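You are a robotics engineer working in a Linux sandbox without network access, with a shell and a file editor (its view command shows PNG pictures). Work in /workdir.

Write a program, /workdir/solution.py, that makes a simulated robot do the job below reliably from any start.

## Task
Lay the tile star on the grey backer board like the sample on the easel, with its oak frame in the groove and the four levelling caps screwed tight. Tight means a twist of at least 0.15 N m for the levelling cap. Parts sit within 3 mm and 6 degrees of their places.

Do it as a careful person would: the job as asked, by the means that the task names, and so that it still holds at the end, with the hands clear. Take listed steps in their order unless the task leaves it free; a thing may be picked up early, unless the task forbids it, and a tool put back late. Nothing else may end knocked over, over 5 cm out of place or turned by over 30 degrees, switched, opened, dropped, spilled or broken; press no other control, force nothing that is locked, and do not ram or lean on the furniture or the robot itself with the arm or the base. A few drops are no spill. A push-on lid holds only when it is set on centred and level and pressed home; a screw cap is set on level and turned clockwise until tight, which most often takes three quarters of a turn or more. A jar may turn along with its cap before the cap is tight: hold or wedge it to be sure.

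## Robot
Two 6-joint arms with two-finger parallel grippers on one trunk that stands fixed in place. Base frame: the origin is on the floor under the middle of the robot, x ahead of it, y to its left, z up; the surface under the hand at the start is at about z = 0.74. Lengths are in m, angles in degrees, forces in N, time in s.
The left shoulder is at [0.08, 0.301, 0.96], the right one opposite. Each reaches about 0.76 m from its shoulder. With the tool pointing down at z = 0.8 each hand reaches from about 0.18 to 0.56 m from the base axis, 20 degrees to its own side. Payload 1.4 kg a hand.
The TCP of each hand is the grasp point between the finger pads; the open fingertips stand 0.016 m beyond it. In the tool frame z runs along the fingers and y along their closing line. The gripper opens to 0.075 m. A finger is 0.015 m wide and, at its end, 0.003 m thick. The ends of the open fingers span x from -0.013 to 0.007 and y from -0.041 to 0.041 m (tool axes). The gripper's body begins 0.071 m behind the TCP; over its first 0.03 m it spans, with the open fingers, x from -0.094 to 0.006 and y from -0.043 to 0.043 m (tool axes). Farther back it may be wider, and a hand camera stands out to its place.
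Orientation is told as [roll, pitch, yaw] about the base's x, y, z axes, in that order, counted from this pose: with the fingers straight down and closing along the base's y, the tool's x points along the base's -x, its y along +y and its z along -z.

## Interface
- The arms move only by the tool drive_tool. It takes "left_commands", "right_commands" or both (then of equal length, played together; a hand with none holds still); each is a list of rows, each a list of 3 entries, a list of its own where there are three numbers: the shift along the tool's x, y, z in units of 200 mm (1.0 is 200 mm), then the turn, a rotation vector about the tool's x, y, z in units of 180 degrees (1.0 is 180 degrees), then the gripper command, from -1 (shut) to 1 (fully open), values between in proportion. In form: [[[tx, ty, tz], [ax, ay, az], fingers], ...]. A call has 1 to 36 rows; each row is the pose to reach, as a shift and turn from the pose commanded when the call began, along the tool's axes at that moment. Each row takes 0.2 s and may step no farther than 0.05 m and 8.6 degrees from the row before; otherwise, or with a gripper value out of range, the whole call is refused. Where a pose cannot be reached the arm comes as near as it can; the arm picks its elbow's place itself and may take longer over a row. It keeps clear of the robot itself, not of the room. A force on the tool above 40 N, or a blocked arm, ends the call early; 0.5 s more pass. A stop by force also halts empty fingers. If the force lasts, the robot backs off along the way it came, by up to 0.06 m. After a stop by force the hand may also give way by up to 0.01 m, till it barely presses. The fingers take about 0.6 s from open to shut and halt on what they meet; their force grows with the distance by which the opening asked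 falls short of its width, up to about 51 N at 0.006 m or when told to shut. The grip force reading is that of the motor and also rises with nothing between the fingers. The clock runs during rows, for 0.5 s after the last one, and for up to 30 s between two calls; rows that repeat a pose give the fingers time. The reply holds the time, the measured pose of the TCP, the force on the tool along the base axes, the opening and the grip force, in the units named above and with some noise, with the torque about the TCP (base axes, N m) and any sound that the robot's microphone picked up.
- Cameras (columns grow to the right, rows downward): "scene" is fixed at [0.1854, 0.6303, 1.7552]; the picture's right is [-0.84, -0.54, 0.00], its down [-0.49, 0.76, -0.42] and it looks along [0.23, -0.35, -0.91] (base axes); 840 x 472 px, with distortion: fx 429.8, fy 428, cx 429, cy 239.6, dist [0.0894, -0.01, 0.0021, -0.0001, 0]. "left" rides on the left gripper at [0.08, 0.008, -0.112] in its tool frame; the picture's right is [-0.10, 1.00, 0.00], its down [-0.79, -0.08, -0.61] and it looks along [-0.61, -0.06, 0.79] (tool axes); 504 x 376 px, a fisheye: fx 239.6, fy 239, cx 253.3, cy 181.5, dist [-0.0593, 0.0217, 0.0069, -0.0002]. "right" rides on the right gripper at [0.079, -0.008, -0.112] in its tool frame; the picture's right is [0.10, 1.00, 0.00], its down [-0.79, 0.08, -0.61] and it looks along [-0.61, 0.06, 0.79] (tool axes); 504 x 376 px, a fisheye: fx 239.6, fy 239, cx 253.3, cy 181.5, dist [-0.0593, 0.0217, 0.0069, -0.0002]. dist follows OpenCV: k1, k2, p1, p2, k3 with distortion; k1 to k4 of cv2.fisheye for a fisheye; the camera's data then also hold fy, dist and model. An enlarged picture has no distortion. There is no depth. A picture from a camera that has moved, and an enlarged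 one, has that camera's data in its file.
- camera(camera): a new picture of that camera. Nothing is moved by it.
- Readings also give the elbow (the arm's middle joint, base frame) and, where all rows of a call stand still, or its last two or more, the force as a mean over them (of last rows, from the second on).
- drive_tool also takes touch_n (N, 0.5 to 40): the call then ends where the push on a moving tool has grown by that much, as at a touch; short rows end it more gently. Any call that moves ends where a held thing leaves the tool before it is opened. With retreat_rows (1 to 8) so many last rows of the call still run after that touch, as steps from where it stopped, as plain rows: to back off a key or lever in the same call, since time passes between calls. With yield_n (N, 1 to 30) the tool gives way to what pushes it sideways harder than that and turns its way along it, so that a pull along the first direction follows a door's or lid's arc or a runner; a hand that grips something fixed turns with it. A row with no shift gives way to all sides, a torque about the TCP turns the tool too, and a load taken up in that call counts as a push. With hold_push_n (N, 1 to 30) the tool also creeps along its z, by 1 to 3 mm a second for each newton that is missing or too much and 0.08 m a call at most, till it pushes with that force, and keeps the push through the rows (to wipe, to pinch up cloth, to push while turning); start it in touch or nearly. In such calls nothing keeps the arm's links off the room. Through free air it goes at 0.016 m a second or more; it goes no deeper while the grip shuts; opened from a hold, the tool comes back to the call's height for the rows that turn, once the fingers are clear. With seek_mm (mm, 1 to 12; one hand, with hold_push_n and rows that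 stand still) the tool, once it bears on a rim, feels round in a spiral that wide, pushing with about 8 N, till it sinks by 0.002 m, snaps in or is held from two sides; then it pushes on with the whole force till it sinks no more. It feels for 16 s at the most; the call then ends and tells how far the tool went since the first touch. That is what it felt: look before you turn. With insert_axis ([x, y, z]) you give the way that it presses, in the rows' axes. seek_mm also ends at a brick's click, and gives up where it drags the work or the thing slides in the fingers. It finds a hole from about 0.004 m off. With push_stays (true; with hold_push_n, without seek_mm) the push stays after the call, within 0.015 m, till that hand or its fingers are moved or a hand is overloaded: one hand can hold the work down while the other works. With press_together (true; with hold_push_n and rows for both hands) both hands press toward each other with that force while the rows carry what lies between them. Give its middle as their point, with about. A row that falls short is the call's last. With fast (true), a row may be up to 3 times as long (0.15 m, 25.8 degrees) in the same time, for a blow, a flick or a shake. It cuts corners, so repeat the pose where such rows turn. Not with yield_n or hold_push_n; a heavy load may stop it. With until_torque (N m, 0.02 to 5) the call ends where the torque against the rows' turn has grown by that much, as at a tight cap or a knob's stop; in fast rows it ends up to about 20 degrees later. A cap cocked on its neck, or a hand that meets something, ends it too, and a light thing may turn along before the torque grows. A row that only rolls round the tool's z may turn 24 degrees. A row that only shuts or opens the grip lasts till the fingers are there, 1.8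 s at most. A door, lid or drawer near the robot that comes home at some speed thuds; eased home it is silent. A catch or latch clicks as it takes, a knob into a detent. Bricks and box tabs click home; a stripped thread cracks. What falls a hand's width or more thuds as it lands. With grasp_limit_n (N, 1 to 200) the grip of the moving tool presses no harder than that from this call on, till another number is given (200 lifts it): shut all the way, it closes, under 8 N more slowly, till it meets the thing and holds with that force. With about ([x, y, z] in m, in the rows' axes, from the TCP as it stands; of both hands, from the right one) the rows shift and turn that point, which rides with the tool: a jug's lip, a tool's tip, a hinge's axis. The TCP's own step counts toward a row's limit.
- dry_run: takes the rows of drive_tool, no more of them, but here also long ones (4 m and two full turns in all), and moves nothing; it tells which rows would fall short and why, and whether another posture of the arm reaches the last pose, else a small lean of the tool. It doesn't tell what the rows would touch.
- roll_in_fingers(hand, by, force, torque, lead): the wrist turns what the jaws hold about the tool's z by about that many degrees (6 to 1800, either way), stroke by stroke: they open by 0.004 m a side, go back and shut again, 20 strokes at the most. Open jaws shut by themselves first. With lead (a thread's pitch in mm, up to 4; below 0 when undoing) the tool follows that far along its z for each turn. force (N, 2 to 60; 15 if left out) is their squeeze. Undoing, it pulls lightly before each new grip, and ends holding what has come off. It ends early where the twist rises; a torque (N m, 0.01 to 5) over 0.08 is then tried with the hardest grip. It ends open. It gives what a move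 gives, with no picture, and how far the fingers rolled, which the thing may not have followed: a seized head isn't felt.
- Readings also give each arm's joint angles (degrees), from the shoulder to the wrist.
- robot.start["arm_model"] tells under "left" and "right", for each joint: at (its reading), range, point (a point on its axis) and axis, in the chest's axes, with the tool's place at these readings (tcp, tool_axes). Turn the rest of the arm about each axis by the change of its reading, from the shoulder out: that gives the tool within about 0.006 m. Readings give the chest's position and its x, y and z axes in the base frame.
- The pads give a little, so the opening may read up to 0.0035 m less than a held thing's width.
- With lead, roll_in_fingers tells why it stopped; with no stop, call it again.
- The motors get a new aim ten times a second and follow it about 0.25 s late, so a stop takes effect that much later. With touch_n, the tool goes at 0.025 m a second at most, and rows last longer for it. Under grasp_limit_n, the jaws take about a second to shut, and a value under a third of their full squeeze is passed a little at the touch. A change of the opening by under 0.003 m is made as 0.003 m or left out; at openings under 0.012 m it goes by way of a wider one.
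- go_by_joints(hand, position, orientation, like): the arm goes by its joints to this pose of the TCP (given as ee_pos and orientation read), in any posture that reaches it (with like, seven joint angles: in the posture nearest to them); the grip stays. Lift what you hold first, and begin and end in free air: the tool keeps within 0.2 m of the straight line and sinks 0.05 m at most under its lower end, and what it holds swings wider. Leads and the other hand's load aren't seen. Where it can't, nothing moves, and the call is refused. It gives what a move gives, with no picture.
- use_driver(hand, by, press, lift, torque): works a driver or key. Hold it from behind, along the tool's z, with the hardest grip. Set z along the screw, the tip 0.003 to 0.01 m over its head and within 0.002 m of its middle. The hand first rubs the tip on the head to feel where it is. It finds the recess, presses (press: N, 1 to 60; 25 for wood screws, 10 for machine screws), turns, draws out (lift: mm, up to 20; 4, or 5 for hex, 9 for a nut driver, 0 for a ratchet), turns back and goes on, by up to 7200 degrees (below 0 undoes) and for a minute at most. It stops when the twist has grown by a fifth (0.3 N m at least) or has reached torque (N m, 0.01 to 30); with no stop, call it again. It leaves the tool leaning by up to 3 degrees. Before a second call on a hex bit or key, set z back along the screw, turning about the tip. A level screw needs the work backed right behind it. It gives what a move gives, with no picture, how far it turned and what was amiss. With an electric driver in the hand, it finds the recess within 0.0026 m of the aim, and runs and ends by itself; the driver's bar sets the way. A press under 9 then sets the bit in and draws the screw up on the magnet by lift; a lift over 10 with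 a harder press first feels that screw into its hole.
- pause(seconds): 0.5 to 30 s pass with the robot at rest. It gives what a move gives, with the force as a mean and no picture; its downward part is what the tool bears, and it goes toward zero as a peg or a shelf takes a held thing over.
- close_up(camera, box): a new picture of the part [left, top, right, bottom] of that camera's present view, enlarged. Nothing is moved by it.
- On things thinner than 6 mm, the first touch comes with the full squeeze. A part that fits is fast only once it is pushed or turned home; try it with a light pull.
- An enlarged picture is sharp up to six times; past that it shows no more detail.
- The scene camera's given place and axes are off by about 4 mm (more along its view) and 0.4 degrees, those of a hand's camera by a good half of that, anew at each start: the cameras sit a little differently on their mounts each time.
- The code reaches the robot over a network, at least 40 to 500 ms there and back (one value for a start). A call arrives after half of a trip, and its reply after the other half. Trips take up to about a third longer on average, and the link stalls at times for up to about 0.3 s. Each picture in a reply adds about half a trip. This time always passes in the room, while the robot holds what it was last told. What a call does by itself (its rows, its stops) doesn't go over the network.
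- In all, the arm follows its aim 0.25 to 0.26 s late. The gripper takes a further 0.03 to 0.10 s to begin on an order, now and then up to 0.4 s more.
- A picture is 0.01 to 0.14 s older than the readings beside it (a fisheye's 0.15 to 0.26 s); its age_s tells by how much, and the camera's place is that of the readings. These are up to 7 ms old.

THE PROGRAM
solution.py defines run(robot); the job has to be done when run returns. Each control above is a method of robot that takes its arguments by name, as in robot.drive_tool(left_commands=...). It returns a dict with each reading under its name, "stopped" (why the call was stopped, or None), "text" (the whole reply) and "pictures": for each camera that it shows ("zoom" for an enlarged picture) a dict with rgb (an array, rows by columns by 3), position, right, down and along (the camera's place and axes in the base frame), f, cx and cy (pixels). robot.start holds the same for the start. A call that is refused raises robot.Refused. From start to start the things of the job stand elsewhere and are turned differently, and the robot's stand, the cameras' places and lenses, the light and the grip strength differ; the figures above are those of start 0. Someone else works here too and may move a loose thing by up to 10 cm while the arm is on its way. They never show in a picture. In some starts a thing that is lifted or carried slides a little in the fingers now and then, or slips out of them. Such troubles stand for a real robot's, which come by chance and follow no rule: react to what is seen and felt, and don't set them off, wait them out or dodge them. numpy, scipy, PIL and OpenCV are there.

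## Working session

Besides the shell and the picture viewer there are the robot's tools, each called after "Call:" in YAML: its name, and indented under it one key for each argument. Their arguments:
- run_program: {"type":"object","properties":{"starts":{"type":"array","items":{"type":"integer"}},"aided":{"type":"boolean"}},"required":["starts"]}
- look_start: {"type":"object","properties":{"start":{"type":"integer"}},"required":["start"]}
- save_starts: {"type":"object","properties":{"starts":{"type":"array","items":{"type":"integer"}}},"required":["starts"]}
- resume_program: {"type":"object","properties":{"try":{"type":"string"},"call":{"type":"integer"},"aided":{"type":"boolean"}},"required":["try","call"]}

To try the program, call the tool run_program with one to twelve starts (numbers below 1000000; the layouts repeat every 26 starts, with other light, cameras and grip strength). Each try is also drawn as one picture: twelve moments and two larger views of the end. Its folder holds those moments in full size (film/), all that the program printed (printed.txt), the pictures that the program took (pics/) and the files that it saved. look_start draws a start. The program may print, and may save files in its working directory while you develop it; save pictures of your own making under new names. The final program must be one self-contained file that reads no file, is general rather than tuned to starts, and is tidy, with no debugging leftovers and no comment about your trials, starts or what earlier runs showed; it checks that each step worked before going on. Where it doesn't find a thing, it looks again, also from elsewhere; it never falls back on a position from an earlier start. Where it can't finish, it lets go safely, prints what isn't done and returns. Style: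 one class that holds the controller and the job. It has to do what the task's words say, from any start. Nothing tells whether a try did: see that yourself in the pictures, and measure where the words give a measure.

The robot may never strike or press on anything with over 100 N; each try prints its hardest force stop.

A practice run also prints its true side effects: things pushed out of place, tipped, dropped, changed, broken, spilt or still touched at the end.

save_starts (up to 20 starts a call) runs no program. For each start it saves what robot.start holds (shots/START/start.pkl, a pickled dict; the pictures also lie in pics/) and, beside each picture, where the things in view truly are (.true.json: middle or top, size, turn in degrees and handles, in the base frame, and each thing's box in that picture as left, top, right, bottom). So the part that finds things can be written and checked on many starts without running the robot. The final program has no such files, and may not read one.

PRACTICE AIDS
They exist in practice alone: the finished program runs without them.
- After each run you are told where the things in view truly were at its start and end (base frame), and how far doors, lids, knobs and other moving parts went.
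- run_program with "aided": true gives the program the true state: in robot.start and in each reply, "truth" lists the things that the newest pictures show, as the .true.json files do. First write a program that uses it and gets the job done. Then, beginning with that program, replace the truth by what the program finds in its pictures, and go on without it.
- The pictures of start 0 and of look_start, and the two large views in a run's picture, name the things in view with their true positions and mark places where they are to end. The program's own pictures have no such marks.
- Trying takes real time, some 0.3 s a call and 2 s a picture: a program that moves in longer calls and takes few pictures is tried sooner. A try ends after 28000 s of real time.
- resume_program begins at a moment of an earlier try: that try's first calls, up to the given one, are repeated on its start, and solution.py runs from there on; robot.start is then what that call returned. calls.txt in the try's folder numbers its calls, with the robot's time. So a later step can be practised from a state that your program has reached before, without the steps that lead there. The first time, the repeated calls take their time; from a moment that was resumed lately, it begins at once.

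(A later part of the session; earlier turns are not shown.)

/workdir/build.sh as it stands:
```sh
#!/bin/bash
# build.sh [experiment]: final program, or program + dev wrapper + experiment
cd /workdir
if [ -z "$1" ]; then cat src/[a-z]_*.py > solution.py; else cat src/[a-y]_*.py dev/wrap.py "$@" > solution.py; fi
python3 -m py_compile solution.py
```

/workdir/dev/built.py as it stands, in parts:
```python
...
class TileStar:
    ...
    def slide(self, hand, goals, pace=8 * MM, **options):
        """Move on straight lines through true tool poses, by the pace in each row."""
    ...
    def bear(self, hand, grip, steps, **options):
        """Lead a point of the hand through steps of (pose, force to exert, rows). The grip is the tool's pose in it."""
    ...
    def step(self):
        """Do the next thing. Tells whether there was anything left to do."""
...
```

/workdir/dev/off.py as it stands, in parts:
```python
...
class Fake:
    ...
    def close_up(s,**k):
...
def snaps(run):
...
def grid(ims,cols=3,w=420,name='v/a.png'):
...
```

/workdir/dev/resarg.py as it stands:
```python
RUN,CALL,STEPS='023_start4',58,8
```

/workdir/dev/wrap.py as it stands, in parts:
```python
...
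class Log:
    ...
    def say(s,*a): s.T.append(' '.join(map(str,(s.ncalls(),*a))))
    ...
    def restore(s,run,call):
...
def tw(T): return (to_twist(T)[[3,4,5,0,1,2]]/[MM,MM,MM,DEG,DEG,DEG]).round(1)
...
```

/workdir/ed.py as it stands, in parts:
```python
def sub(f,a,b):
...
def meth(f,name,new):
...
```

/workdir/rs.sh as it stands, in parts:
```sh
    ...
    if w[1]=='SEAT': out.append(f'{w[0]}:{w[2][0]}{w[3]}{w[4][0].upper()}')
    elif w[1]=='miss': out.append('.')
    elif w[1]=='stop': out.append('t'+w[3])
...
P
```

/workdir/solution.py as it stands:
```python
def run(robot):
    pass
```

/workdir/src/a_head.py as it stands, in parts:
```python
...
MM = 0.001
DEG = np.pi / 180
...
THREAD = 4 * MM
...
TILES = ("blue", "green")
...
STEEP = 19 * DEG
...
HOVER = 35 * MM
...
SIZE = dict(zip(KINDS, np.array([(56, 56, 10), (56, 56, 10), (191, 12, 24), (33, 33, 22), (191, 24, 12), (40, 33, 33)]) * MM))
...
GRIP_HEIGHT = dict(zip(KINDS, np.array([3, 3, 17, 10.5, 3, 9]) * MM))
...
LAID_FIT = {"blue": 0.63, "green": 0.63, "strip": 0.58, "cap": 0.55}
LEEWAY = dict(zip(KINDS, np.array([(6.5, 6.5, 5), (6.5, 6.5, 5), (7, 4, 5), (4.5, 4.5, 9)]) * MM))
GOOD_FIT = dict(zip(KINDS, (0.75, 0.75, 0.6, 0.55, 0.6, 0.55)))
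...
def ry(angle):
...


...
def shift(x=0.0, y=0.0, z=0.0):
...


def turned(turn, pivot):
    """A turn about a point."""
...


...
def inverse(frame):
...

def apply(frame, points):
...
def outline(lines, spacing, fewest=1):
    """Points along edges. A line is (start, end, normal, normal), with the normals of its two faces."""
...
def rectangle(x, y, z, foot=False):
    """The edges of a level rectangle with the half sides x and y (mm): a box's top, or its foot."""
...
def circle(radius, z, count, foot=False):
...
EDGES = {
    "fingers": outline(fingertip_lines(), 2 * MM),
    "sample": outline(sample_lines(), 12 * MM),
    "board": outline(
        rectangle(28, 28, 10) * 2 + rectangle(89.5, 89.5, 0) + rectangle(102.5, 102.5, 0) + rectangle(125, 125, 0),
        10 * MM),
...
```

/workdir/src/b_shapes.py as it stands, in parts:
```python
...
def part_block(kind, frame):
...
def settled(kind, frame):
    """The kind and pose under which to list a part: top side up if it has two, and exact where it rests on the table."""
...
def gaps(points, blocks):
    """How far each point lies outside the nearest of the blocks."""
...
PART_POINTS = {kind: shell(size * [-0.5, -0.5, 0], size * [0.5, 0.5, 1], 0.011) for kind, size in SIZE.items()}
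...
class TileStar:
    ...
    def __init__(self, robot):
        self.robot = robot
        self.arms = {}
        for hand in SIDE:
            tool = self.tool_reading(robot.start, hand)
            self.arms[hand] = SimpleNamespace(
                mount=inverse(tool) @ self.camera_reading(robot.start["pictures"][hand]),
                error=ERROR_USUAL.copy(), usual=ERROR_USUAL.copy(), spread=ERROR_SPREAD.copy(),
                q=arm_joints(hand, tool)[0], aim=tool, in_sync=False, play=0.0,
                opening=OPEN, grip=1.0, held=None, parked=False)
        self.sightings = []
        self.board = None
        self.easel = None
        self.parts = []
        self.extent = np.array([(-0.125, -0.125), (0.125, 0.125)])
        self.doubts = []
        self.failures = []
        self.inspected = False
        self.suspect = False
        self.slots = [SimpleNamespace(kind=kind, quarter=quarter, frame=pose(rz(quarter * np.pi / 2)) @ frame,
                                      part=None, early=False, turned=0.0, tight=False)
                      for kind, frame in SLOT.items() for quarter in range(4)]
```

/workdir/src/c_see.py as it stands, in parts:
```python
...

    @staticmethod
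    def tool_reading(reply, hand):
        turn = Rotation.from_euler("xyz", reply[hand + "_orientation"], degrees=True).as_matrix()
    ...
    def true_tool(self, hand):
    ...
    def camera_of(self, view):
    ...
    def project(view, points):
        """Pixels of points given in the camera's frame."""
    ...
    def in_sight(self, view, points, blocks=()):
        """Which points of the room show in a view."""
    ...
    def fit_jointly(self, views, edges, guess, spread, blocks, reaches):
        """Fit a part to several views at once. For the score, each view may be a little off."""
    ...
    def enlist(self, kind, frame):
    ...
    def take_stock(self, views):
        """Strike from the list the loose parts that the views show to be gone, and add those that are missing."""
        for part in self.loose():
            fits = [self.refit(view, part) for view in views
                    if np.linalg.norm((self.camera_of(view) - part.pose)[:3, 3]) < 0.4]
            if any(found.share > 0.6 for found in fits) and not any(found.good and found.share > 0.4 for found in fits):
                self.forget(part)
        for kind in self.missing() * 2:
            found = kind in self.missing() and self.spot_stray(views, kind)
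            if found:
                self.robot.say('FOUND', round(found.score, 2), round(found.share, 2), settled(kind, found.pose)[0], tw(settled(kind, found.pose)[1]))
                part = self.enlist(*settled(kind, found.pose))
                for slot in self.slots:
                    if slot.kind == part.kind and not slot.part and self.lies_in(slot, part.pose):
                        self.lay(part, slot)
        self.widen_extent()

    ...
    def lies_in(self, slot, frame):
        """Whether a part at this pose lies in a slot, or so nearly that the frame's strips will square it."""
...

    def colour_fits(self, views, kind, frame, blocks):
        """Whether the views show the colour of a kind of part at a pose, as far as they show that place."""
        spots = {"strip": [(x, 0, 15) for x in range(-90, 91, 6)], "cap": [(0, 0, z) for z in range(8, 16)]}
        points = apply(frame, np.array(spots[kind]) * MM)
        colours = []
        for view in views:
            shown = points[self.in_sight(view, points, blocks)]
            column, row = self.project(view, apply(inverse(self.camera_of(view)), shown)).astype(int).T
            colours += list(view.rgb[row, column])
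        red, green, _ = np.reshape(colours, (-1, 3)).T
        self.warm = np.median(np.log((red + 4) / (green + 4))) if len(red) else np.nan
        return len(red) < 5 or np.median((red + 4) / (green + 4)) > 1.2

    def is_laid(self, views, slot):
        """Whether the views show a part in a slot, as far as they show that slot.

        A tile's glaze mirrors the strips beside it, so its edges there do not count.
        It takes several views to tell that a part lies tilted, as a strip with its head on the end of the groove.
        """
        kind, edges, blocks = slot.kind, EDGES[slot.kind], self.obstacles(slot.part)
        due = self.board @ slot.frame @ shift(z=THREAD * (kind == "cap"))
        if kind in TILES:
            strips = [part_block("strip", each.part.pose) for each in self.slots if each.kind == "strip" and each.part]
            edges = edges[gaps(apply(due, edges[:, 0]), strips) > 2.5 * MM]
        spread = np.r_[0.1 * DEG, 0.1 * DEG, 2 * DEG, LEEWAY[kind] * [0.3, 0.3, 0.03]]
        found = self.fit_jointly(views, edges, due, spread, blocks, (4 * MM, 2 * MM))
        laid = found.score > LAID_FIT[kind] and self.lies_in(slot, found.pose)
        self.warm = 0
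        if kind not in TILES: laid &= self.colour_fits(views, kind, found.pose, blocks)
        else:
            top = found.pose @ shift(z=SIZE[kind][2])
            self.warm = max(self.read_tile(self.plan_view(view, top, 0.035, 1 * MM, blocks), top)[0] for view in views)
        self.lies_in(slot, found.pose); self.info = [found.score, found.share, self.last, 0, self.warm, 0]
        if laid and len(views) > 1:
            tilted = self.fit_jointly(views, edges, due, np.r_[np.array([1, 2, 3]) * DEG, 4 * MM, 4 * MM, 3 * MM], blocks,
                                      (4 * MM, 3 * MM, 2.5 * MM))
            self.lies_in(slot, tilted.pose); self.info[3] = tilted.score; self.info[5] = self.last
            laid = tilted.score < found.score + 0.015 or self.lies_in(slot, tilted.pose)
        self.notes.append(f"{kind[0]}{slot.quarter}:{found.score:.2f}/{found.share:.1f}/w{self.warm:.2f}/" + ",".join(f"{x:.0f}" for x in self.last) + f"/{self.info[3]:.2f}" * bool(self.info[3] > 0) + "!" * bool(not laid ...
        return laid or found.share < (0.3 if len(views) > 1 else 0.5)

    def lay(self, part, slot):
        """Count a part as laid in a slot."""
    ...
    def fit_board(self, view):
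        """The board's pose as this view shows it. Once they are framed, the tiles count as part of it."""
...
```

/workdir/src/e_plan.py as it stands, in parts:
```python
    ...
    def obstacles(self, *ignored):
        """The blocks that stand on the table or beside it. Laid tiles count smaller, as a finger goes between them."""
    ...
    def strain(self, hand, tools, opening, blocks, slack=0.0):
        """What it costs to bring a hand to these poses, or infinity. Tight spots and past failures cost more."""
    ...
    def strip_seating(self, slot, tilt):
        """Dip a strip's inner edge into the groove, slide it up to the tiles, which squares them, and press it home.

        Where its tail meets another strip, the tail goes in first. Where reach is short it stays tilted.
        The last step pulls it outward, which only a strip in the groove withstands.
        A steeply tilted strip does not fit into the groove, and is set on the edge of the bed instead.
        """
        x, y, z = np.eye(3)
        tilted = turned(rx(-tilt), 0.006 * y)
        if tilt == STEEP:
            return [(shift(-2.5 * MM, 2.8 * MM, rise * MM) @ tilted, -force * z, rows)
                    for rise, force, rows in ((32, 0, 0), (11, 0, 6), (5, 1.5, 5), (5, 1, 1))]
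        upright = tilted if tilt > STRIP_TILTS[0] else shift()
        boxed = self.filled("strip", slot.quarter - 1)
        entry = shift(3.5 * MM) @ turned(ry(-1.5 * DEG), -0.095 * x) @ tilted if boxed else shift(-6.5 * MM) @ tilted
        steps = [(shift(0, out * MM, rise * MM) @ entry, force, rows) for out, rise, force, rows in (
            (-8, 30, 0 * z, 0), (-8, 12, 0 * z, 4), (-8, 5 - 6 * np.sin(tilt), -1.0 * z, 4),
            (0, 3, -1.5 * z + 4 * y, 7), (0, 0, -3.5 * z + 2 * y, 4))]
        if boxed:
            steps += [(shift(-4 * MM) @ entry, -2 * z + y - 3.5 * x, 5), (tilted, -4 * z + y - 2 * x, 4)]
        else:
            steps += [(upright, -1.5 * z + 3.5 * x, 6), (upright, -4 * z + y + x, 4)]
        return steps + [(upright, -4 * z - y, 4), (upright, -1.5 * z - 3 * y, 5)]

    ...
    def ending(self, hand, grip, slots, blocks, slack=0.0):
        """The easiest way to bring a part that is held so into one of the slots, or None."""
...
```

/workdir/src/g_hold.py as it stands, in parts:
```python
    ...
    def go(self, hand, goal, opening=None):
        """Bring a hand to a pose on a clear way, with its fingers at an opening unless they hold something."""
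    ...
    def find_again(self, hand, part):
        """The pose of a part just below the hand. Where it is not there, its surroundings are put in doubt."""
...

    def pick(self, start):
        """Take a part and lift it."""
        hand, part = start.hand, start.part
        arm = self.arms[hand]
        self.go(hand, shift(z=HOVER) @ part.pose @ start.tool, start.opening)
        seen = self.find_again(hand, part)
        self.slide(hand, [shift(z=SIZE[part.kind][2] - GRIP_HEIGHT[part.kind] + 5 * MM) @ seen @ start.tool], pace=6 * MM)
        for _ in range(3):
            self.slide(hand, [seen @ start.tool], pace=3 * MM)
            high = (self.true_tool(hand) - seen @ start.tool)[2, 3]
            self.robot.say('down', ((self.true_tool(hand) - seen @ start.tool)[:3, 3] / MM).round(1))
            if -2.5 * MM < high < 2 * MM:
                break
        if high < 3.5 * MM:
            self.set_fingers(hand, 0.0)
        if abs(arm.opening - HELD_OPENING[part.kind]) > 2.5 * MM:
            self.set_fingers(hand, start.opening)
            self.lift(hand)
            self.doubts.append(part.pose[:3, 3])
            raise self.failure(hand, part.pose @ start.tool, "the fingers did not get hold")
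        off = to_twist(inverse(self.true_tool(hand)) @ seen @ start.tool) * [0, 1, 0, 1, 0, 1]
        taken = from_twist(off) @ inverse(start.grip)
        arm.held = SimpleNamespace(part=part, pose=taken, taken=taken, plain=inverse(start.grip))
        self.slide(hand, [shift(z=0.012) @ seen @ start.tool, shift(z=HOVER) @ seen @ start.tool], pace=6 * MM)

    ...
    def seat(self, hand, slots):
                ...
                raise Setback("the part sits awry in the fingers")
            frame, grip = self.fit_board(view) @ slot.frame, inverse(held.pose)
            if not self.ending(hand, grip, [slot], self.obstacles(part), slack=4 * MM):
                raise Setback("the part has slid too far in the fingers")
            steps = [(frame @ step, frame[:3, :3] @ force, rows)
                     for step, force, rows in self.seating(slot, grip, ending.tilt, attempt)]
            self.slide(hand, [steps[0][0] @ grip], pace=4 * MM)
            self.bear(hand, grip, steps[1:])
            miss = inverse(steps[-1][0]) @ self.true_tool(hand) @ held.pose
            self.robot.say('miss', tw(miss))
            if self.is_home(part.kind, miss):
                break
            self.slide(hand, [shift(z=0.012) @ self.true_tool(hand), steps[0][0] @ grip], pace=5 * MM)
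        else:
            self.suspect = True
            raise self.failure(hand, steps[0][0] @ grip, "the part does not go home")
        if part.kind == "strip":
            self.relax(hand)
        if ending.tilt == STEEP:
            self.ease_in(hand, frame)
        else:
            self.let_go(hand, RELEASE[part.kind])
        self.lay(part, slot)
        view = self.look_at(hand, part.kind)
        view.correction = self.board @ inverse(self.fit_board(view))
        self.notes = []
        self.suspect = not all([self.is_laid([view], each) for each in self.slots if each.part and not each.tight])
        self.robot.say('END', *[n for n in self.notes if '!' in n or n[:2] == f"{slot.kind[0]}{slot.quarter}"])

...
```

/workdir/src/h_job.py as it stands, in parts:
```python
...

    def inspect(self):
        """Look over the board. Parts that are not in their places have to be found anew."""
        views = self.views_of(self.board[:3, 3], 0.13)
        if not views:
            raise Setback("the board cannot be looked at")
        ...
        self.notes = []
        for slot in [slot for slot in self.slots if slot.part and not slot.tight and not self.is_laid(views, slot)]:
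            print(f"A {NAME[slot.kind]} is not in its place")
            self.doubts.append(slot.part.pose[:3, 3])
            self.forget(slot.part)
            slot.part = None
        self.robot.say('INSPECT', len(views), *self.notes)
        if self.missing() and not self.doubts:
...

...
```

```bash
cd /workdir && cat > /tmp/p1.py <<'P'
from ed import *
meth('src/c_see.py','colour_fits','''    def colour_fits(self, views, kind, frame, blocks):
        """Whether the views show the colour of a strip or cap at a pose, as far as they show that place."""
        points = apply(frame, np.linspace(SIZE[kind] * [-0.45, 0, 0.6], SIZE[kind] * [0.45, 0, 0.6], 30))
        colours = []
        for view in views:
            shown = points[self.in_sight(view, points, blocks)]
            column, row = self.project(view, apply(inverse(self.camera_of(view)), shown)).astype(int).T
            colours += list(view.rgb[row, column])
        red, green, _ = np.reshape(colours, (-1, 3)).T + 4
        return len(red) < 5 or np.median(red / green) > WARMTH[kind]
''')
meth('src/c_see.py','is_laid','''    def is_laid(self, views, slot):
        """Whether the views show a part in a slot, as far as they show that slot.

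        A tile's glaze mirrors the strips beside it, so its edges there do not count.
        It takes several views to tell that a part lies tilted, like a strip with its head on the end of the groove.
        """
        kind, edges, blocks = slot.kind, EDGES[slot.kind], self.obstacles(slot.part)
        due = self.board @ slot.frame @ shift(z=THREAD * (kind == "cap"))
        if kind in TILES:
            strips = [part_block("strip", each.part.pose) for each in self.slots if each.kind == "strip" and each.part]
            edges = edges[gaps(apply(due, edges[:, 0]), strips) > 2.5 * MM]
        spread = np.r_[0.1 * DEG, 0.1 * DEG, 2 * DEG, LEEWAY[kind] * [0.3, 0.3, 0.03]]
        level = self.fit_jointly(views, edges, due, spread, blocks, (4 * MM, 2 * MM))
        self.lies_in(slot, level.pose); self.notes.append(f"{kind[0]}{slot.quarter}:{level.score:.2f}/{level.share:.1f}/" + ",".join(f"{x:.0f}" for x in self.last))
        if level.share < (0.3 if len(views) > 1 else 0.5):
            return True
        self.notes[-1] += "!"
        if level.score < LAID_FIT[kind] or not self.lies_in(slot, level.pose):
            return False
        if kind not in TILES and not self.colour_fits(views, kind, level.pose, blocks):
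            return False
        if len(views) == 1:
            self.notes[-1] = self.notes[-1][:-1]
            return True
        spread = np.r_[np.array([1, 2, 3]) * DEG, np.array([4, 4, 3]) * MM]
        tilted = self.fit_jointly(views, edges, due, spread, blocks, (4 * MM, 3 * MM, 2.5 * MM))
        self.lies_in(slot, tilted.pose); self.notes[-1] = self.notes[-1][:-1] + f"/{tilted.score:.2f},{self.last[2]:.0f}" + "!" * bool(not (tilted.score < level.score + 0.015 or self.lies_in(slot, tilted.pose)))
        return tilted.score < level.score + 0.015 or self.lies_in(slot, tilted.pose)
''')
sub('src/a_head.py','''LEEWAY =''','''WARMTH = {"strip": 1.2, "cap": 1.8}
LEEWAY =''')
sub('src/c_see.py','''                part = self.enlist(*settled(kind, found.pose))
                for slot in self.slots:
                    if slot.kind == part.kind and not slot.part and self.lies_in(slot, part.pose):
                        self.lay(part, slot)
''','''                homes = [slot for slot in self.slots if slot.kind == kind and not slot.part and slot.doubted < 2
                         and self.lies_in(slot, found.pose) and self.is_laid(views, slot)]
                part = self.enlist(*settled(kind, found.pose))
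                if homes:
                    self.lay(part, homes[0])
''')
sub('src/b_shapes.py','''part=None, early=False, turned=0.0, tight=False)''','''part=None, early=False, turned=0.0, tight=False, doubted=0)''')
sub('src/b_shapes.py','''        self.suspect = False
''','''        self.suspect = False
        self.notes = []
''')
sub('src/h_job.py','''        for slot in [slot for slot in self.slots if slot.part and not slot.tight and not self.is_laid(views, slot)]:
''','''        for slot in [slot for slot in self.unclamped() if not self.is_laid(views, slot)]:
''')
sub('src/h_job.py','''            slot.part = None
''','''            slot.part, slot.doubted = None, slot.doubted + 1
''')
sub('src/h_job.py','''    def inspect(self):''','''    def unclamped(self):
        """The filled slots whose parts are not yet held by a tight cap."""
        caps = [slot.frame[:2, 3] for slot in self.slots if slot.tight]
        return [slot for slot in self.slots
                if slot.part and all(np.linalg.norm(slot.frame[:2, 3] - cap) > 0.045 for cap in caps)]

    def inspect(self):''')
sub('src/g_hold.py','''for each in self.slots if each.part and not each.tight])''','''for each in self.unclamped()])''')
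# strip seating
sub('src/e_plan.py','''        entry = shift(3.5 * MM) @ turned(ry(-1.5 * DEG), -0.095 * x) @ tilted if boxed else shift(-6.5 * MM) @ tilted
''','''        lead = -x if boxed else x
        dipped = turned(ry(lead[0] * 1.5 * DEG), 0.095 * lead)
        entry = shift((3.5 if boxed else -5.5) * MM) @ dipped @ tilted
''')
sub('src/e_plan.py','''            steps += [(shift(-4 * MM) @ entry, -2 * z + y - 3.5 * x, 5), (tilted, -4 * z + y - 2 * x, 4)]
        else:
            steps += [(upright, -1.5 * z + 3.5 * x, 6), (upright, -4 * z + y + x, 4)]
''','''            steps += [(dipped @ tilted, -2 * z + y + 4.5 * lead, 6), (tilted, -4 * z + y + 2.5 * lead, 4)]
        else:
            steps += [(dipped @ upright, -1.5 * z + 0.5 * y + 3.5 * lead, 6), (upright, -4 * z + y + lead, 4)]
''')
sub('src/e_plan.py','''        Where its tail meets another strip, the tail goes in first. Where reach is short it stays tilted.
''','''        The head goes in first, or the tail where that meets another strip. Where reach is short it stays tilted.
''')
# lookout
sub('src/g_hold.py','''    def pick(self, start):
        """Take a part and lift it."""
        hand, part = start.hand, start.part
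        arm = self.arms[hand]
        self.go(hand, shift(z=HOVER) @ part.pose @ start.tool, start.opening)
        seen = self.find_again(hand, part)
        self.slide(hand, [shift(z=SIZE[part.kind][2] - GRIP_HEIGHT[part.kind] + 5 * MM) @ seen @ start.tool], pace=6 * MM)
''','''    def lookout(self, start):
        """Where to look at a part before taking it: above the grip, or so far back that its near end shows."""
        tool = shift(z=HOVER) @ start.part.pose @ start.tool
        unseen = apply(inverse(tool) @ start.part.pose, PART_POINTS[start.part.kind])[:, 0].max() - 0.08
        back = shift(*tool[:2, 0] * max(unseen, 0) / (tool[:2, 0] @ tool[:2, 0])) @ tool
        return back if self.strain(start.hand, [back], start.opening, self.obstacles()) < 6 else tool

    def pick(self, start):
        """Take a part and lift it."""
        hand, part = start.hand, start.part
        arm = self.arms[hand]
        self.go(hand, self.lookout(start), start.opening)
        seen = self.find_again(hand, part)
        rises = (HOVER, SIZE[part.kind][2] - GRIP_HEIGHT[part.kind] + 5 * MM)
        self.slide(hand, [shift(z=rise) @ seen @ start.tool for rise in rises], pace=6 * MM)
''')
# steep
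sub('src/g_hold.py','''            miss = inverse(steps[-1][0]) @ self.true_tool(hand) @ held.pose
            self.robot.say('miss', tw(miss))
''','''            if ending.tilt == STEEP:
                self.trim(hand, steps[1:])
            miss = inverse(steps[-1][0]) @ self.true_tool(hand) @ held.pose
            self.robot.say('miss', tw(miss))
''')
sub('src/g_hold.py','''    @staticmethod
    def is_home(''','''    def trim(self, hand, steps):
        """Set a strip down anew till it stands just inside the edge of the bed, with little to spare either way."""
        held, goal, aside = self.arms[hand].held, steps[-1][0], 0.0
        for _ in range(3):
            short = 1 * MM - (inverse(goal) @ self.true_tool(hand) @ held.pose)[1, 3]
            self.robot.say('trim', round(short / MM, 1))
            if abs(short) < 1.2 * MM:
                return
            aside += 0.8 * short
            self.bear(hand, inverse(held.pose), [(frame @ shift(y=aside), force, rows) for frame, force, rows in steps])

    @staticmethod
    def is_home(''')
P
PYTHONPATH=. python3 /tmp/p1.py; cat dev/res.py; ./build.sh dev/all.py; python3 - <<'P'
s=open('/workdir/rs.sh').read()
s=s.replace("elif w[1]=='miss'","elif w[1]=='trim': out.append('~'+w[2])\n    elif w[1]=='miss'")
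open('/workdir/rs.sh','w').write(s)
P
```

```text
def main(rb):
    J=rb.restore(RUN,CALL)
    try:
        if STEPS:
            for k in range(STEPS):
                rb.keep(J)
                try: J.step()
                except Setback as e: print('Setback',e)
        else: J.work()
    except Unfinished as e: print('Not finished',e)
```

Call:
run_program:
  starts: [11,16,5,22]

```text
start 11: the program ran to its end; ended at 1158 s after 441 calls; force stops 0; side effects: none; picture: runs/048_start11/film.png
truly, at the start (base frame, m): blue and white tile middle [0.396, 0.045, 0.745], turned 141.0 degrees; green and white tile middle [0.403, -0.113, 0.745], turned -86.0 degrees; oak frame strip middle [0.593, 0.279, 0.752], turned -80.0 degrees; blue and white tile middle [0.392, 0.278, 0.745], turned -107.0 degrees; green and white tile middle [0.424, -0.422, 0.745], turned 167.0 degrees; oak frame strip middle [0.529, -0.313, 0.752], turned -84.0 degrees; blue and white tile middle [0.637, 0.453, 0.745], turned -26.0 degrees; green and white tile middle [0.64, -0.202, 0.745], turned -107.0 degrees; oak frame strip middle [0.765, 0.184, 0.752], turned 6.0 degrees; blue and white tile middle [0.469, 0.364, 0.745], turned 94.0 degrees; green and white tile middle [0.727, -0.247, 0.745], turned 21.0 degrees; oak frame strip middle [0.636, -0.369, 0.752], turned 106.0 degrees; levelling cap middle [0.446, 0.132, 0.751], turned 97.0 degrees; levelling cap middle [0.425, -0.245, 0.751], turned 175.0 degrees; levelling cap middle [0.499, 0.233, 0.751], turned -127.0 degrees; levelling cap middle [0.38, -0.301, 0.751], turned -73.0 degrees
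truly, at the end (base frame, m): blue and white tile middle [0.565, -0.101, 0.761], turned 180.0 degrees; green and white tile middle [0.626, -0.101, 0.761], turned -90.0 degrees; oak frame strip middle [0.469, -0.047, 0.763], turned -90.0 degrees; blue and white tile middle [0.504, -0.04, 0.761], turned 90.0 degrees; green and white tile middle [0.504, -0.1, 0.761], turned 180.0 degrees; oak frame strip middle [0.663, -0.033, 0.764], turned 90.0 degrees; blue and white tile middle [0.627, -0.04, 0.761], turned -90.0 degrees; green and white tile middle [0.505, 0.021, 0.761], turned 90.0 degrees; oak frame strip middle [0.559, 0.056, 0.763], turned 0.0 degrees; blue and white tile middle [0.565, 0.021, 0.761], turned 0.0 degrees; green and white tile middle [0.626, 0.021, 0.761], turned 0.0 degrees; oak frame strip middle [0.572, -0.136, 0.763], turned -180.0 degrees; levelling cap middle [0.446, 0.132, 0.751], turned 97.0 degrees; levelling cap middle [0.425, -0.245, 0.751], turned 175.0 degrees; levelling cap middle [0.499, 0.233, 0.751], turned -127.0 degrees; levelling cap middle [0.38, -0.301, 0.751], turned -73.0 degrees
139 Setback: a part slipped out of the fingers
152 Setback: a part is not where it was
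274 A frame strip is not in its place
350 A frame strip is not in its place
363 Setback: the fingers did not get hold
376 Setback: the fingers did not get hold
389 Setback: the fingers did not get hold
402 Setback: the fingers did not get hold
414 A green tile is not in its place
440 Cannot go on: a frame strip that can be laid was not found
441 Not done: a green tile is not laid, a frame strip is not laid, a levelling cap is not laid, a levelling cap is not laid, a levelling cap is not laid, a levelling cap is not laid

start 16: the program ran to its end; ended at 1397 s after 615 calls; force stops 0; side effects: none; picture: runs/048_start16/film.png
truly, at the start (base frame, m): blue and white tile middle [0.362, 0.145, 0.745], turned -126.0 degrees; green and white tile middle [0.412, -0.16, 0.745], turned -95.0 degrees; oak frame strip middle [0.552, 0.236, 0.752], turned -74.0 degrees; blue and white tile middle [0.35, -0.019, 0.745], turned 138.0 degrees; green and white tile middle [0.419, -0.263, 0.745], turned 116.0 degrees; oak frame strip middle [0.574, -0.443, 0.752], turned 92.0 degrees; blue and white tile middle [0.389, 0.331, 0.745], turned -135.0 degrees; green and white tile middle [0.409, -0.361, 0.745], turned 106.0 degrees; oak frame strip middle [0.609, 0.273, 0.752], turned -89.0 degrees; blue and white tile middle [0.428, 0.233, 0.745], turned 11.0 degrees; green and white tile middle [0.384, -0.471, 0.745], turned -60.0 degrees; oak frame strip middle [0.604, -0.22, 0.752], turned 80.0 degrees; levelling cap middle [0.669, 0.385, 0.751], turned -68.0 degrees; levelling cap middle [0.332, -0.108, 0.751], turned 136.0 degrees; levelling cap middle [0.66, 0.119, 0.751], turned 158.0 degrees; levelling cap middle [0.464, -0.467, 0.751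], turned 15.0 degrees
truly, at the end (base frame, m): blue and white tile middle [0.576, 0.01, 0.761], turned -90.0 degrees; green and white tile middle [0.576, 0.071, 0.761], turned 0.0 degrees; oak frame strip middle [0.611, 0.017, 0.763], turned -90.0 degrees; blue and white tile middle [0.515, -0.051, 0.761], turned -180.0 degrees; green and white tile middle [0.454, 0.071, 0.761], turned 90.0 degrees; oak frame strip middle [0.522, -0.086, 0.763], turned -180.0 degrees; blue and white tile middle [0.454, 0.009, 0.761], turned 90.0 degrees; green and white tile middle [0.454, -0.051, 0.761], turned 180.0 degrees; oak frame strip middle [0.51, 0.106, 0.763], turned 0.0 degrees; blue and white tile middle [0.515, 0.071, 0.761], turned 0.0 degrees; green and white tile middle [0.576, -0.051, 0.761], turned -90.0 degrees; oak frame strip middle [0.419, 0.003, 0.763], turned 90.0 degrees; levelling cap middle [0.485, 0.04, 0.777], turned -152.0 degrees; levelling cap middle [0.545, 0.04, 0.777], turned -164.0 degrees; levelling cap middle [0.485, -0.021, 0.777], turned 91.0 degrees; levelling cap middle [0.545, -0.021, 0.777], turned 56.0 degrees
160 Setback: a part slipped out of the fingers
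615 The star is laid and framed, and its caps are tight

start 5: the program ran to its end; ended at 424 s after 202 calls; force stops 0; side effects: none; picture: runs/048_start5/film.png
truly, at the start (base frame, m): blue and white tile middle [0.472, 0.15, 0.745], turned -146.0 degrees; green and white tile middle [0.483, -0.206, 0.745], turned -125.0 degrees; oak frame strip middle [0.599, 0.274, 0.752], turned -90.0 degrees; blue and white tile middle [0.44, 0.292, 0.745], turned -12.0 degrees; green and white tile middle [0.545, -0.425, 0.745], turned -75.0 degrees; oak frame strip middle [0.716, -0.346, 0.752], turned 75.0 degrees; blue and white tile middle [0.371, 0.083, 0.745], turned -71.0 degrees; green and white tile middle [0.503, -0.552, 0.745], turned 95.0 degrees; oak frame strip middle [0.797, 0.214, 0.752], turned -91.0 degrees; blue and white tile middle [0.527, 0.302, 0.745], turned -159.0 degrees; green and white tile middle [0.39, -0.085, 0.745], turned -11.0 degrees; oak frame strip middle [0.57, -0.324, 0.752], turned -157.0 degrees; levelling cap middle [0.37, 0.433, 0.751], turned -93.0 degrees; levelling cap middle [0.388, -0.521, 0.751], turned -36.0 degrees; levelling cap middle [0.578, 0.421, 0.751], turned -99.0 degrees; levelling cap middle [0.419, -0.33, 0.751], turned -148.0 degrees
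truly, at the end (base frame, m): blue and white tile middle [0.626, -0.039, 0.761], turned -89.0 degrees; green and white tile middle [0.504, -0.106, 0.761], turned -180.0 degrees; oak frame strip middle [0.427, 0.353, 0.752], turned -120.0 degrees; blue and white tile middle [0.565, 0.024, 0.761], turned 0.0 degrees; green and white tile middle [0.545, -0.425, 0.745], turned -75.0 degrees; oak frame strip middle [0.716, -0.346, 0.752], turned 75.0 degrees; blue and white tile middle [0.565, -0.103, 0.761], turned -180.0 degrees; green and white tile middle [0.504, 0.024, 0.761], turned 90.0 degrees; oak frame strip middle [0.797, 0.214, 0.752], turned -91.0 degrees; blue and white tile middle [0.502, -0.041, 0.761], turned 90.0 degrees; green and white tile middle [0.625, -0.105, 0.761], turned -91.0 degrees; oak frame strip middle [0.661, -0.038, 0.763], turned -90.0 degrees; levelling cap middle [0.37, 0.433, 0.751], turned -93.0 degrees; levelling cap middle [0.388, -0.521, 0.751], turned -36.0 degrees; levelling cap middle [0.578, 0.421, 0.751], turned -99.0 degrees; levelling cap middle [0.419, -0.33, 0.751], turned -148.0 degrees
201 Cannot go on: there is no way to get at a part or at its place
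202 Not done: a green tile is not laid, a frame strip is not laid, a frame strip is not laid, a frame strip is not laid, a levelling cap is not laid, a levelling cap is not laid, a levelling cap is not laid, a levelling cap is not laid

start 22: the program ran to its end; ended at 1332 s after 586 calls; force stops 0; side effects: none; picture: runs/048_start22/film.png
truly, at the start (base frame, m): blue and white tile middle [0.294, 0.092, 0.745], turned 26.0 degrees; green and white tile middle [0.295, -0.085, 0.745], turned 21.0 degrees; oak frame strip middle [0.465, 0.258, 0.752], turned 96.0 degrees; blue and white tile middle [0.342, 0.297, 0.745], turned -87.0 degrees; green and white tile middle [0.305, -0.38, 0.745], turned -77.0 degrees; oak frame strip middle [0.554, -0.233, 0.752], turned -58.0 degrees; blue and white tile middle [0.603, 0.307, 0.745], turned 178.0 degrees; green and white tile middle [0.282, 0.004, 0.745], turned -164.0 degrees; oak frame strip middle [0.627, 0.193, 0.752], turned -177.0 degrees; blue and white tile middle [0.367, 0.194, 0.745], turned 136.0 degrees; green and white tile middle [0.299, -0.223, 0.745], turned 44.0 degrees; oak frame strip middle [0.763, -0.223, 0.752], turned 111.0 degrees; levelling cap middle [0.392, 0.372, 0.751], turned -16.0 degrees; levelling cap middle [0.427, -0.434, 0.751], turned -30.0 degrees; levelling cap middle [0.53, 0.307, 0.751], turned 63.0 degrees; levelling cap middle [0.427, -0.364, 0.751], turned -37.0 degrees
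truly, at the end (base frame, m): blue and white tile middle [0.526, 0.01, 0.761], turned -90.0 degrees; green and white tile middle [0.526, 0.071, 0.761], turned 0.0 degrees; oak frame strip middle [0.561, 0.017, 0.763], turned 90.0 degrees; blue and white tile middle [0.465, 0.071, 0.761], turned 0.0 degrees; green and white tile middle [0.526, -0.051, 0.761], turned -90.0 degrees; oak frame strip middle [0.472, -0.086, 0.763], turned 0.0 degrees; blue and white tile middle [0.465, -0.051, 0.761], turned 180.0 degrees; green and white tile middle [0.404, 0.071, 0.761], turned 90.0 degrees; oak frame strip middle [0.369, 0.003, 0.763], turned 90.0 degrees; blue and white tile middle [0.404, 0.011, 0.761], turned 89.0 degrees; green and white tile middle [0.404, -0.051, 0.761], turned 180.0 degrees; oak frame strip middle [0.459, 0.106, 0.763], turned 180.0 degrees; levelling cap middle [0.495, 0.04, 0.777], turned -18.0 degrees; levelling cap middle [0.435, -0.021, 0.777], turned 1.0 degrees; levelling cap middle [0.435, 0.04, 0.777], turned -22.0 degrees; levelling cap middle [0.495, -0.021, 0.777], turned -13.0 degrees
223 Setback: the fingers did not get hold
237 Setback: there is no clear way
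237 Setback: there is no clear way
237 Setback: there is no clear way
237 Setback: there is no clear way
237 Setback: there is no clear way
237 Setback: there is no clear way
237 Setback: there is no clear way
237 Setback: there is no clear way
237 Setback: there is no clear way
237 Setback: there is no clear way
237 Setback: there is no clear way
586 The star is laid and framed, and its caps are tight
```

```bash
cd /workdir && cp -r src src_bak4; ./rs.sh 048_start11 | cut -c1-2200; ./rs.sh 048_start5 | cut -c1-1200;  ./rs.sh 048_start22 200 300| cut -c1-1500; ./rs.sh 048_start16 0 100; grep -h INSPECT runs/048_start11/say.txt | cut -c1-400
```

```text
048_start11 64:s0R ~-1.3 ~0.0. 85:b3R. 99:b2L. 114:b1L. <121 MOVE blue left False [0.64 0.45] [0.4 0.21] 60 6.2> <139 !! Setback: a part slipped out of the fingers> <148 FOUND 0.97 1.0 blue [405.3 203.1 740. 0. 0. 60.5]> <152 !! Setback: a part is not where it was> <159 FOUND 0.97 1.0 blue [388. 278.6 740. 0. 0. 59.6]> <159 MOVE blue left False [0.39 0.28] [0.39 0.21] 60 4.2> 177:b0R. 190:g2R. 203:g3R. 216:g0R. <223 MOVE green right False [0.64 -0.2 ] [0.49 -0.37] 150 6.9> 240:g1R. s0:0.88/0.5/6,1,0! <253 INS3 s0:0.68/0.6/1,0,0/0.69,4> 259:s3R. s0:0.90/0.7/0,7,1! <274 !! A frame strip is not in its place> <274 INS3 s3:0.68/0.9/1,0,0/0.71,8!> <280 FOUND 0.86 0.91 strip [581.9 -135. 754.2 -1.3 -1.5 0. ]> <280 MOVE strip right False [0.58 -0.14] [0.37 -0.07] 90 1.5> <297 INS3 s0:0.77/0.6/0,1,0/0.78,3 g0:0.95/0.9/1,3,0/0.97,3> 303:s3R. 319:s2L. 334:s1L. s0:0.91/0.7/1,1,0! <350 !! A frame strip is not in its place> <350 INS3 s0:0.78/0.5/1,0,0/0.80,4!> <356 FOUND 0.77 0.73 strip [662.2 -33.2 755.5 1.2 4.3 87.9]> <356 MOVE strip right False [0.66 -0.03] [0.37 -0.04] 90 9.1> <363 !! Setback: the fingers did not get hold> <369 MOVE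 strip right False [0.67 -0.04] [0.37 -0.04] 90 7.5> <376 !! Setback: the fingers did not get hold> <382 MOVE strip right False [0.67 -0.04] [0.37 -0.04] 90 7.0> <389 !! Setback: the fingers did not get hold> <395 MOVE strip right False [0.67 -0.04] [0.37 -0.04] 90 6.9> <402 !! Setback: the fingers did not get hold> <408 FOUND 0.73 0.96 fallen strip [664.5 -43.8 764.9 28.6 28.3 88.3]> <414 !! A green tile is not in its place> <414 INS3 g0:0.80/0.9/0,1,0/0.87,6! s1:0.85/0.6/1,1,0/0.83,7> <427 FOUND 0.92 0.78 green [627.8 24. 760.2 3.2 -0. 0.9]> <434 INS3 s3:0.85/0.8/1,1,0/0.85,1 s1:0.87/0.5/1,1,0/0.85,7> <440 !! Cannot go on: a frame strip that can be laid was not found> <441 !! Not done: a green tile is not laid, a frame strip is not laid, a levelling cap is not laid, a levelling cap is not laid, a >
048_start5 64:s0R ~0.4. 82:b3R. 96:b1L. 109:b2L. b1:0.42/0.6/5,3,0! <123 INS3 s0:0.87/0.6/4,1,0/0.87,1 b1:0.97/0.9/3,0,0/0.97,1> <123 MOVE blue left False [0.49 0.14] [0.42 0.18] 30 3.9> 142:b0R. 155:g2R. 169:g1R. 182:g3R. <189 MOVE strip left False [0.62 0.27] [0.45 0.35] 60 2.9> <201 !! Cannot go on: there is no way to get at a part or at its place> <202 !! Not done: a green tile is not laid, a frame strip is not laid, a frame strip is not laid, a frame strip is not laid, a leve>
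048_start22 206:s2L. <215 MOVE strip right False [0.77 -0.22] [0.48 -0.23] 0 19.9> <223 !! Setback: the fingers did not get hold> <229 MOVE strip right False [0.77 -0.21] [0.48 -0.23] 0 19.6> <237 !! Setback: there is no clear way> <237 !! Setback: there is no clear way> <237 !! Setback: there is no clear way> <237 !! Setback: there is no clear way> <237 !! Setback: there is no clear way> <237 !! Setback: there is no clear way> <237 !! Setback: there is no clear way> <237 !! Setback: there is no clear way> <237 !! Setback: there is no clear way> <237 !! Setback: there is no clear way> <237 !! Setback: there is no clear way> 248:s1R. s0:0.95/0.6/1,1,0! <264 INS3 s3:0.79/0.5/1,0,0/0.80,1 g3:0.95/0.9/0,0,0/0.98,2> 270:c0L.
048_start16 64:b2L. 77:b1L. 91:b3R.
253 INSPECT 3 b0:0.94/0.9/1,0,0/0.96,2 b1:0.95/0.9/3,1,0/0.95,1 b2:0.92/1.0/2,1,0/0.92,1 b3:0.93/1.0/3,0,0/0.93,1 g0:0.95/0.9/1,3,0/0.96,3 g1:0.90/0.9/3,0,0/0.91,1 g2:0.92/1.0/1,5,0/0.92,1 g3:0.93/0.9/5,0,0/0.95,2 s0:0.68/0.6/1,0,0/0.69,4
274 INSPECT 3 b0:0.94/0.9/0,1,0/0.95,2 b1:0.95/0.9/3,1,0/0.95,1 b2:0.91/1.0/2,2,0/0.92,1 b3:0.92/1.0/0,0,0/0.92,1 g0:0.95/0.9/1,3,0/0.97,3 g1:0.91/0.9/3,0,0/0.91,2 g2:0.93/1.0/1,0,0/0.94,2 g3:0.97/0.9/0,0,0/0.99,3 s0:0.77/0.6/0,0,0/0.78,1 s3:0.68/0.9/1,0,0/0.71,8!
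297 INSPECT 3 b0:0.94/0.9/1,0,0/0.95,1 b1:0.95/0.9/3,1,0/0.95,1 b2:0.92/1.0/2,2,0/0.92,0 b3:0.93/1.0/0,0,0/0.93,1 g0:0.95/0.9/1,3,0/0.97,3 g1:0.90/0.9/3,0,0/0.91,1 g2:0.92/1.0/1,0,0/0.93,0 g3:0.91/0.9/0,0,0/0.93,2 s0:0.77/0.6/0,1,0/0.78,3
350 INSPECT 3 b0:0.95/0.9/0,1,0/0.96,1 b1:0.93/0.9/0,0,0/0.94,1 b2:0.95/1.0/1,1,0/0.96,1 b3:0.92/1.0/0,0,0/0.93,1 g0:0.95/0.9/0,0,0/0.98,3 g1:0.97/0.9/0,0,0/0.99,2 g2:0.98/1.0/0,0,0/0.99,1 g3:0.97/0.9/0,0,0/0.99,2 s0:0.78/0.5/1,0,0/0.80,4! s1:0.83/0.6/1,1,0/0.83,2 s2:0.85/0.7/1,0,0/0.87,1 s3:0.85/0.8/1,0,0/0.85,1
414 INSPECT 3 b0:0.93/0.9/1,1,0/0.94,1 b1:0.93/0.9/0,0,0/0.93,2 b2:0.95/1.0/1,0,0/0.95,1 b3:0.92/1.0/1,1,0/0.94,1 g0:0.80/0.9/0,1,0/0.87,6! g1:0.97/0.9/1,1,0/0.99,4 g2:0.98/1.0/1,1,0/0.99,1 g3:0.96/0.9/0,0,0/0.96,1 s1:0.85/0.6/1,1,0/0.83,7 s2:0.87/0.8/1,1,0/0.88,1 s3:0.86/0.8/1,0,0/0.86,1
434 INSPECT 3 b0:0.93/0.9/0,1,0/0.93,1 b1:0.93/0.9/0,0,0/0.93,2 b2:0.95/1.0/1,0,0/0.96,1 b3:0.92/1.0/0,1,0/0.93,2 g1:0.97/0.9/1,1,0/0.99,3 g2:0.98/1.0/1,1,0/0.98,2 g3:0.96/0.9/0,0,0/0.96,1 s1:0.87/0.5/1,1,0/0.85,7 s2:0.86/0.8/1,0,0/0.89,2 s3:0.85/0.8/1,1,0/0.85,1
```

```bash
cd /workdir && awk '$1>=253 && $1<=268' runs/048_start11/say.txt | grep -v INSPECT | sed 's/  */ /g;s/\[ /[/g' | cut -c1-100; cat > t69.py <<'P'
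from dev.off import *
run=sys.argv[1];get,idx=snaps(run);ims=[]
for c in sys.argv[2:]:
    k=min(range(len(idx)),key=lambda k:abs(idx[k][0]-int(c.split(':')[0])));J,v=get(k);J.robot.say=lambda *a:None
    v.correction=J.board@inverse(J.fit_board(v));P=np.array([float(x) for x in c.split(':')[1].split(',')])*MM
    u=J.project(v,apply(inverse(J.camera_of(v))@J.board,[P]))[0];d=np.linalg.norm(apply(inverse(J.camera_of(v))@J.board,P));h=.035/d*v.f;k=190/h;M=np.array([[k,0,190-k*u[0]],[0,k,190-k*u[1]]])
    im=cv2.warpAffine(np.clip(v.rgb*1.3,0,255).astype(np.uint8)[:,:,::-1].copy(),M,(380,380),flags=cv2.INTER_CUBIC)
    for s in J.slots:
        if s.kind=='strip' and s.part:
            X=apply(inverse(J.camera_of(v))@s.part.pose,outline(rectangle(95.5,6,24),2*MM)[:,0])
            for p in J.project(v,X[X[:,2]>.02])@M[:,:2].T+M[:,2]: cv2.circle(im,tuple(np.clip(p,-99,999).round().astype(int).tolist()),1,(0,255,255),-1)
    cv2.putText(im,str(v.call),(5,25),0,.8,(0,255,0),2);ims.append(im)
grid(ims,cols=4,w=380)
P
python3 t69.py 048_start11 251:96,-96,10 253:96,-96,10 272:96,-96,10 274:96,-96,10 346:96,-96,10 350:96,-96,10 346:96,96,10 348:96,96,10
```

```text
253 board 0.78 0.69 [-0.1 0.5 0.4 0.3 0.3 0.1]
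255 seen 0.7 0.99 [-2.4 -2.5 -3.2 0. 0. -0.4]
257 down [-1.6 -1.1 -1.3]
259 SEAT strip 3 right 42 5 1.4
261 held 0.55 0.55 [-1.7 1.4 0.2 -0. 1. 0.9]
261 board 0.85 0.2 [-0.3 0.6 -0.8 0.3 0.1 0.1]
264 miss [4.3 -1.1 3.6 -0.2 -1.4 -0.6]
268 board 0.89 0.14 [-0.8 0.8 -1.1 0.3 0.2 -0.1]
268 END s0:0.90/0.7/0,7,1! s3:0.83/0.7/0,1,0
```

View /workdir/v/a.png

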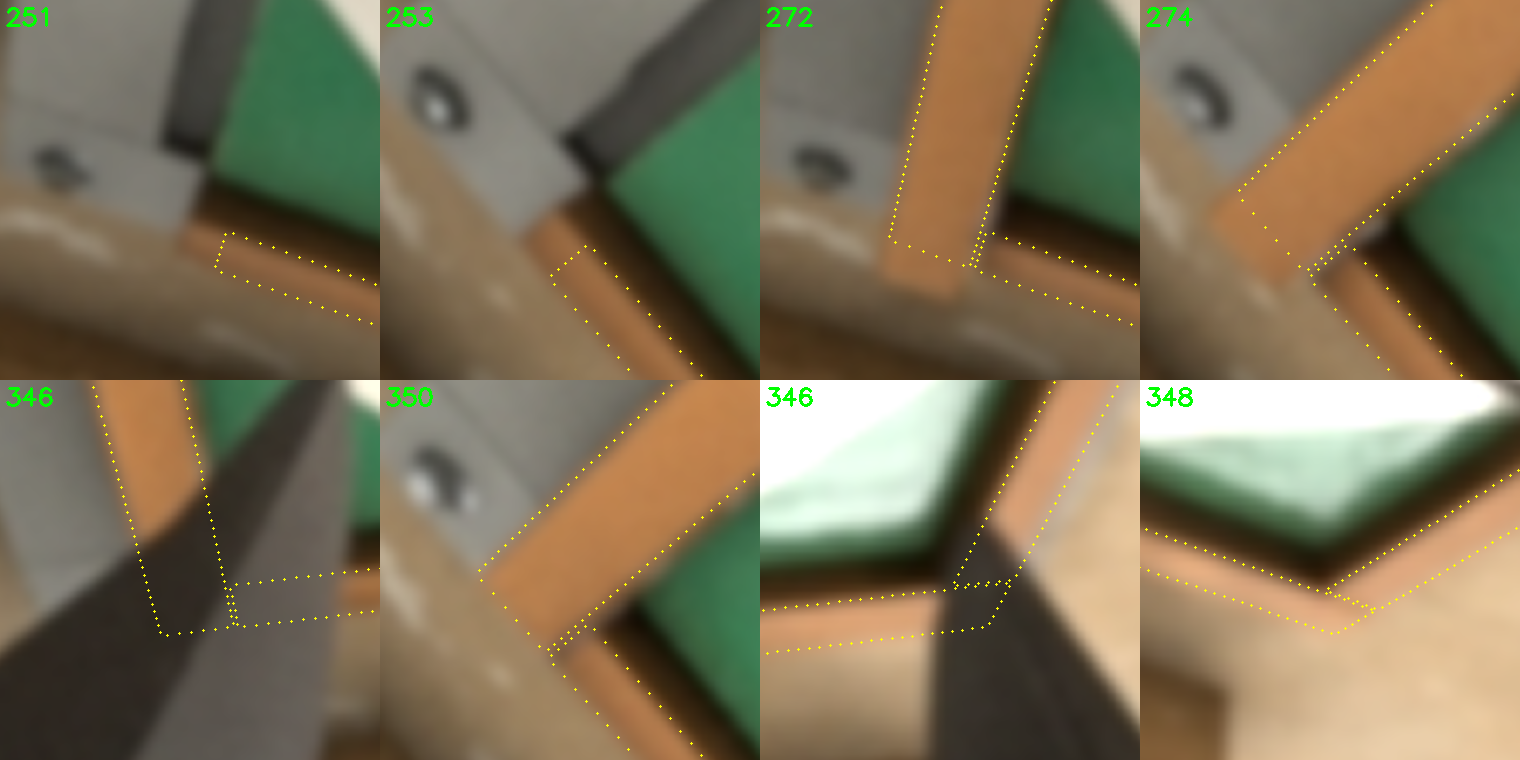

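```bash
cd /workdir && cat > dev/e27.py <<'P'
def main(rb):
    J=rb.restore(RUN,CALL)
    bear=J.bear
    def truth(hand,tag):
        r=rb.close_up(camera='scene',box=[0,0,840,472]);T=r['truth'];T=T['things'] if isinstance(T,dict) else T
        S=[t for t in T if 'strip' in t['name'] and abs(t['centre'][0]-BX)<.13 and abs(t['centre'][1]-BY)<.13]
        h=J.arms[hand].held
        print(tag,tw(inverse(J.board@J.slots[8+Q].frame)@J.true_tool(hand)@h.pose) if h else '',[((np.array(t['centre'])-[BX,BY,.763])*1000).round(1).tolist()+[t['yaw']] for t in S])
    def stepwise(hand,grip,steps,**k):
        truth(hand,'pre')
        for n,s in enumerate(steps):
            r=bear(hand,grip,[(steps[n-1][0],steps[n-1][1],1)]*(n>0)+[s],**k);truth(hand,n)
        return r
    J.bear=stepwise
    J.step()
BX,BY,Q=.565,-.04,3
P
echo "RUN,CALL,STEPS='048_start11',253,0" > dev/resarg.py; ./build.sh dev/resarg.py dev/e27.py
```

```text
(no output)
```

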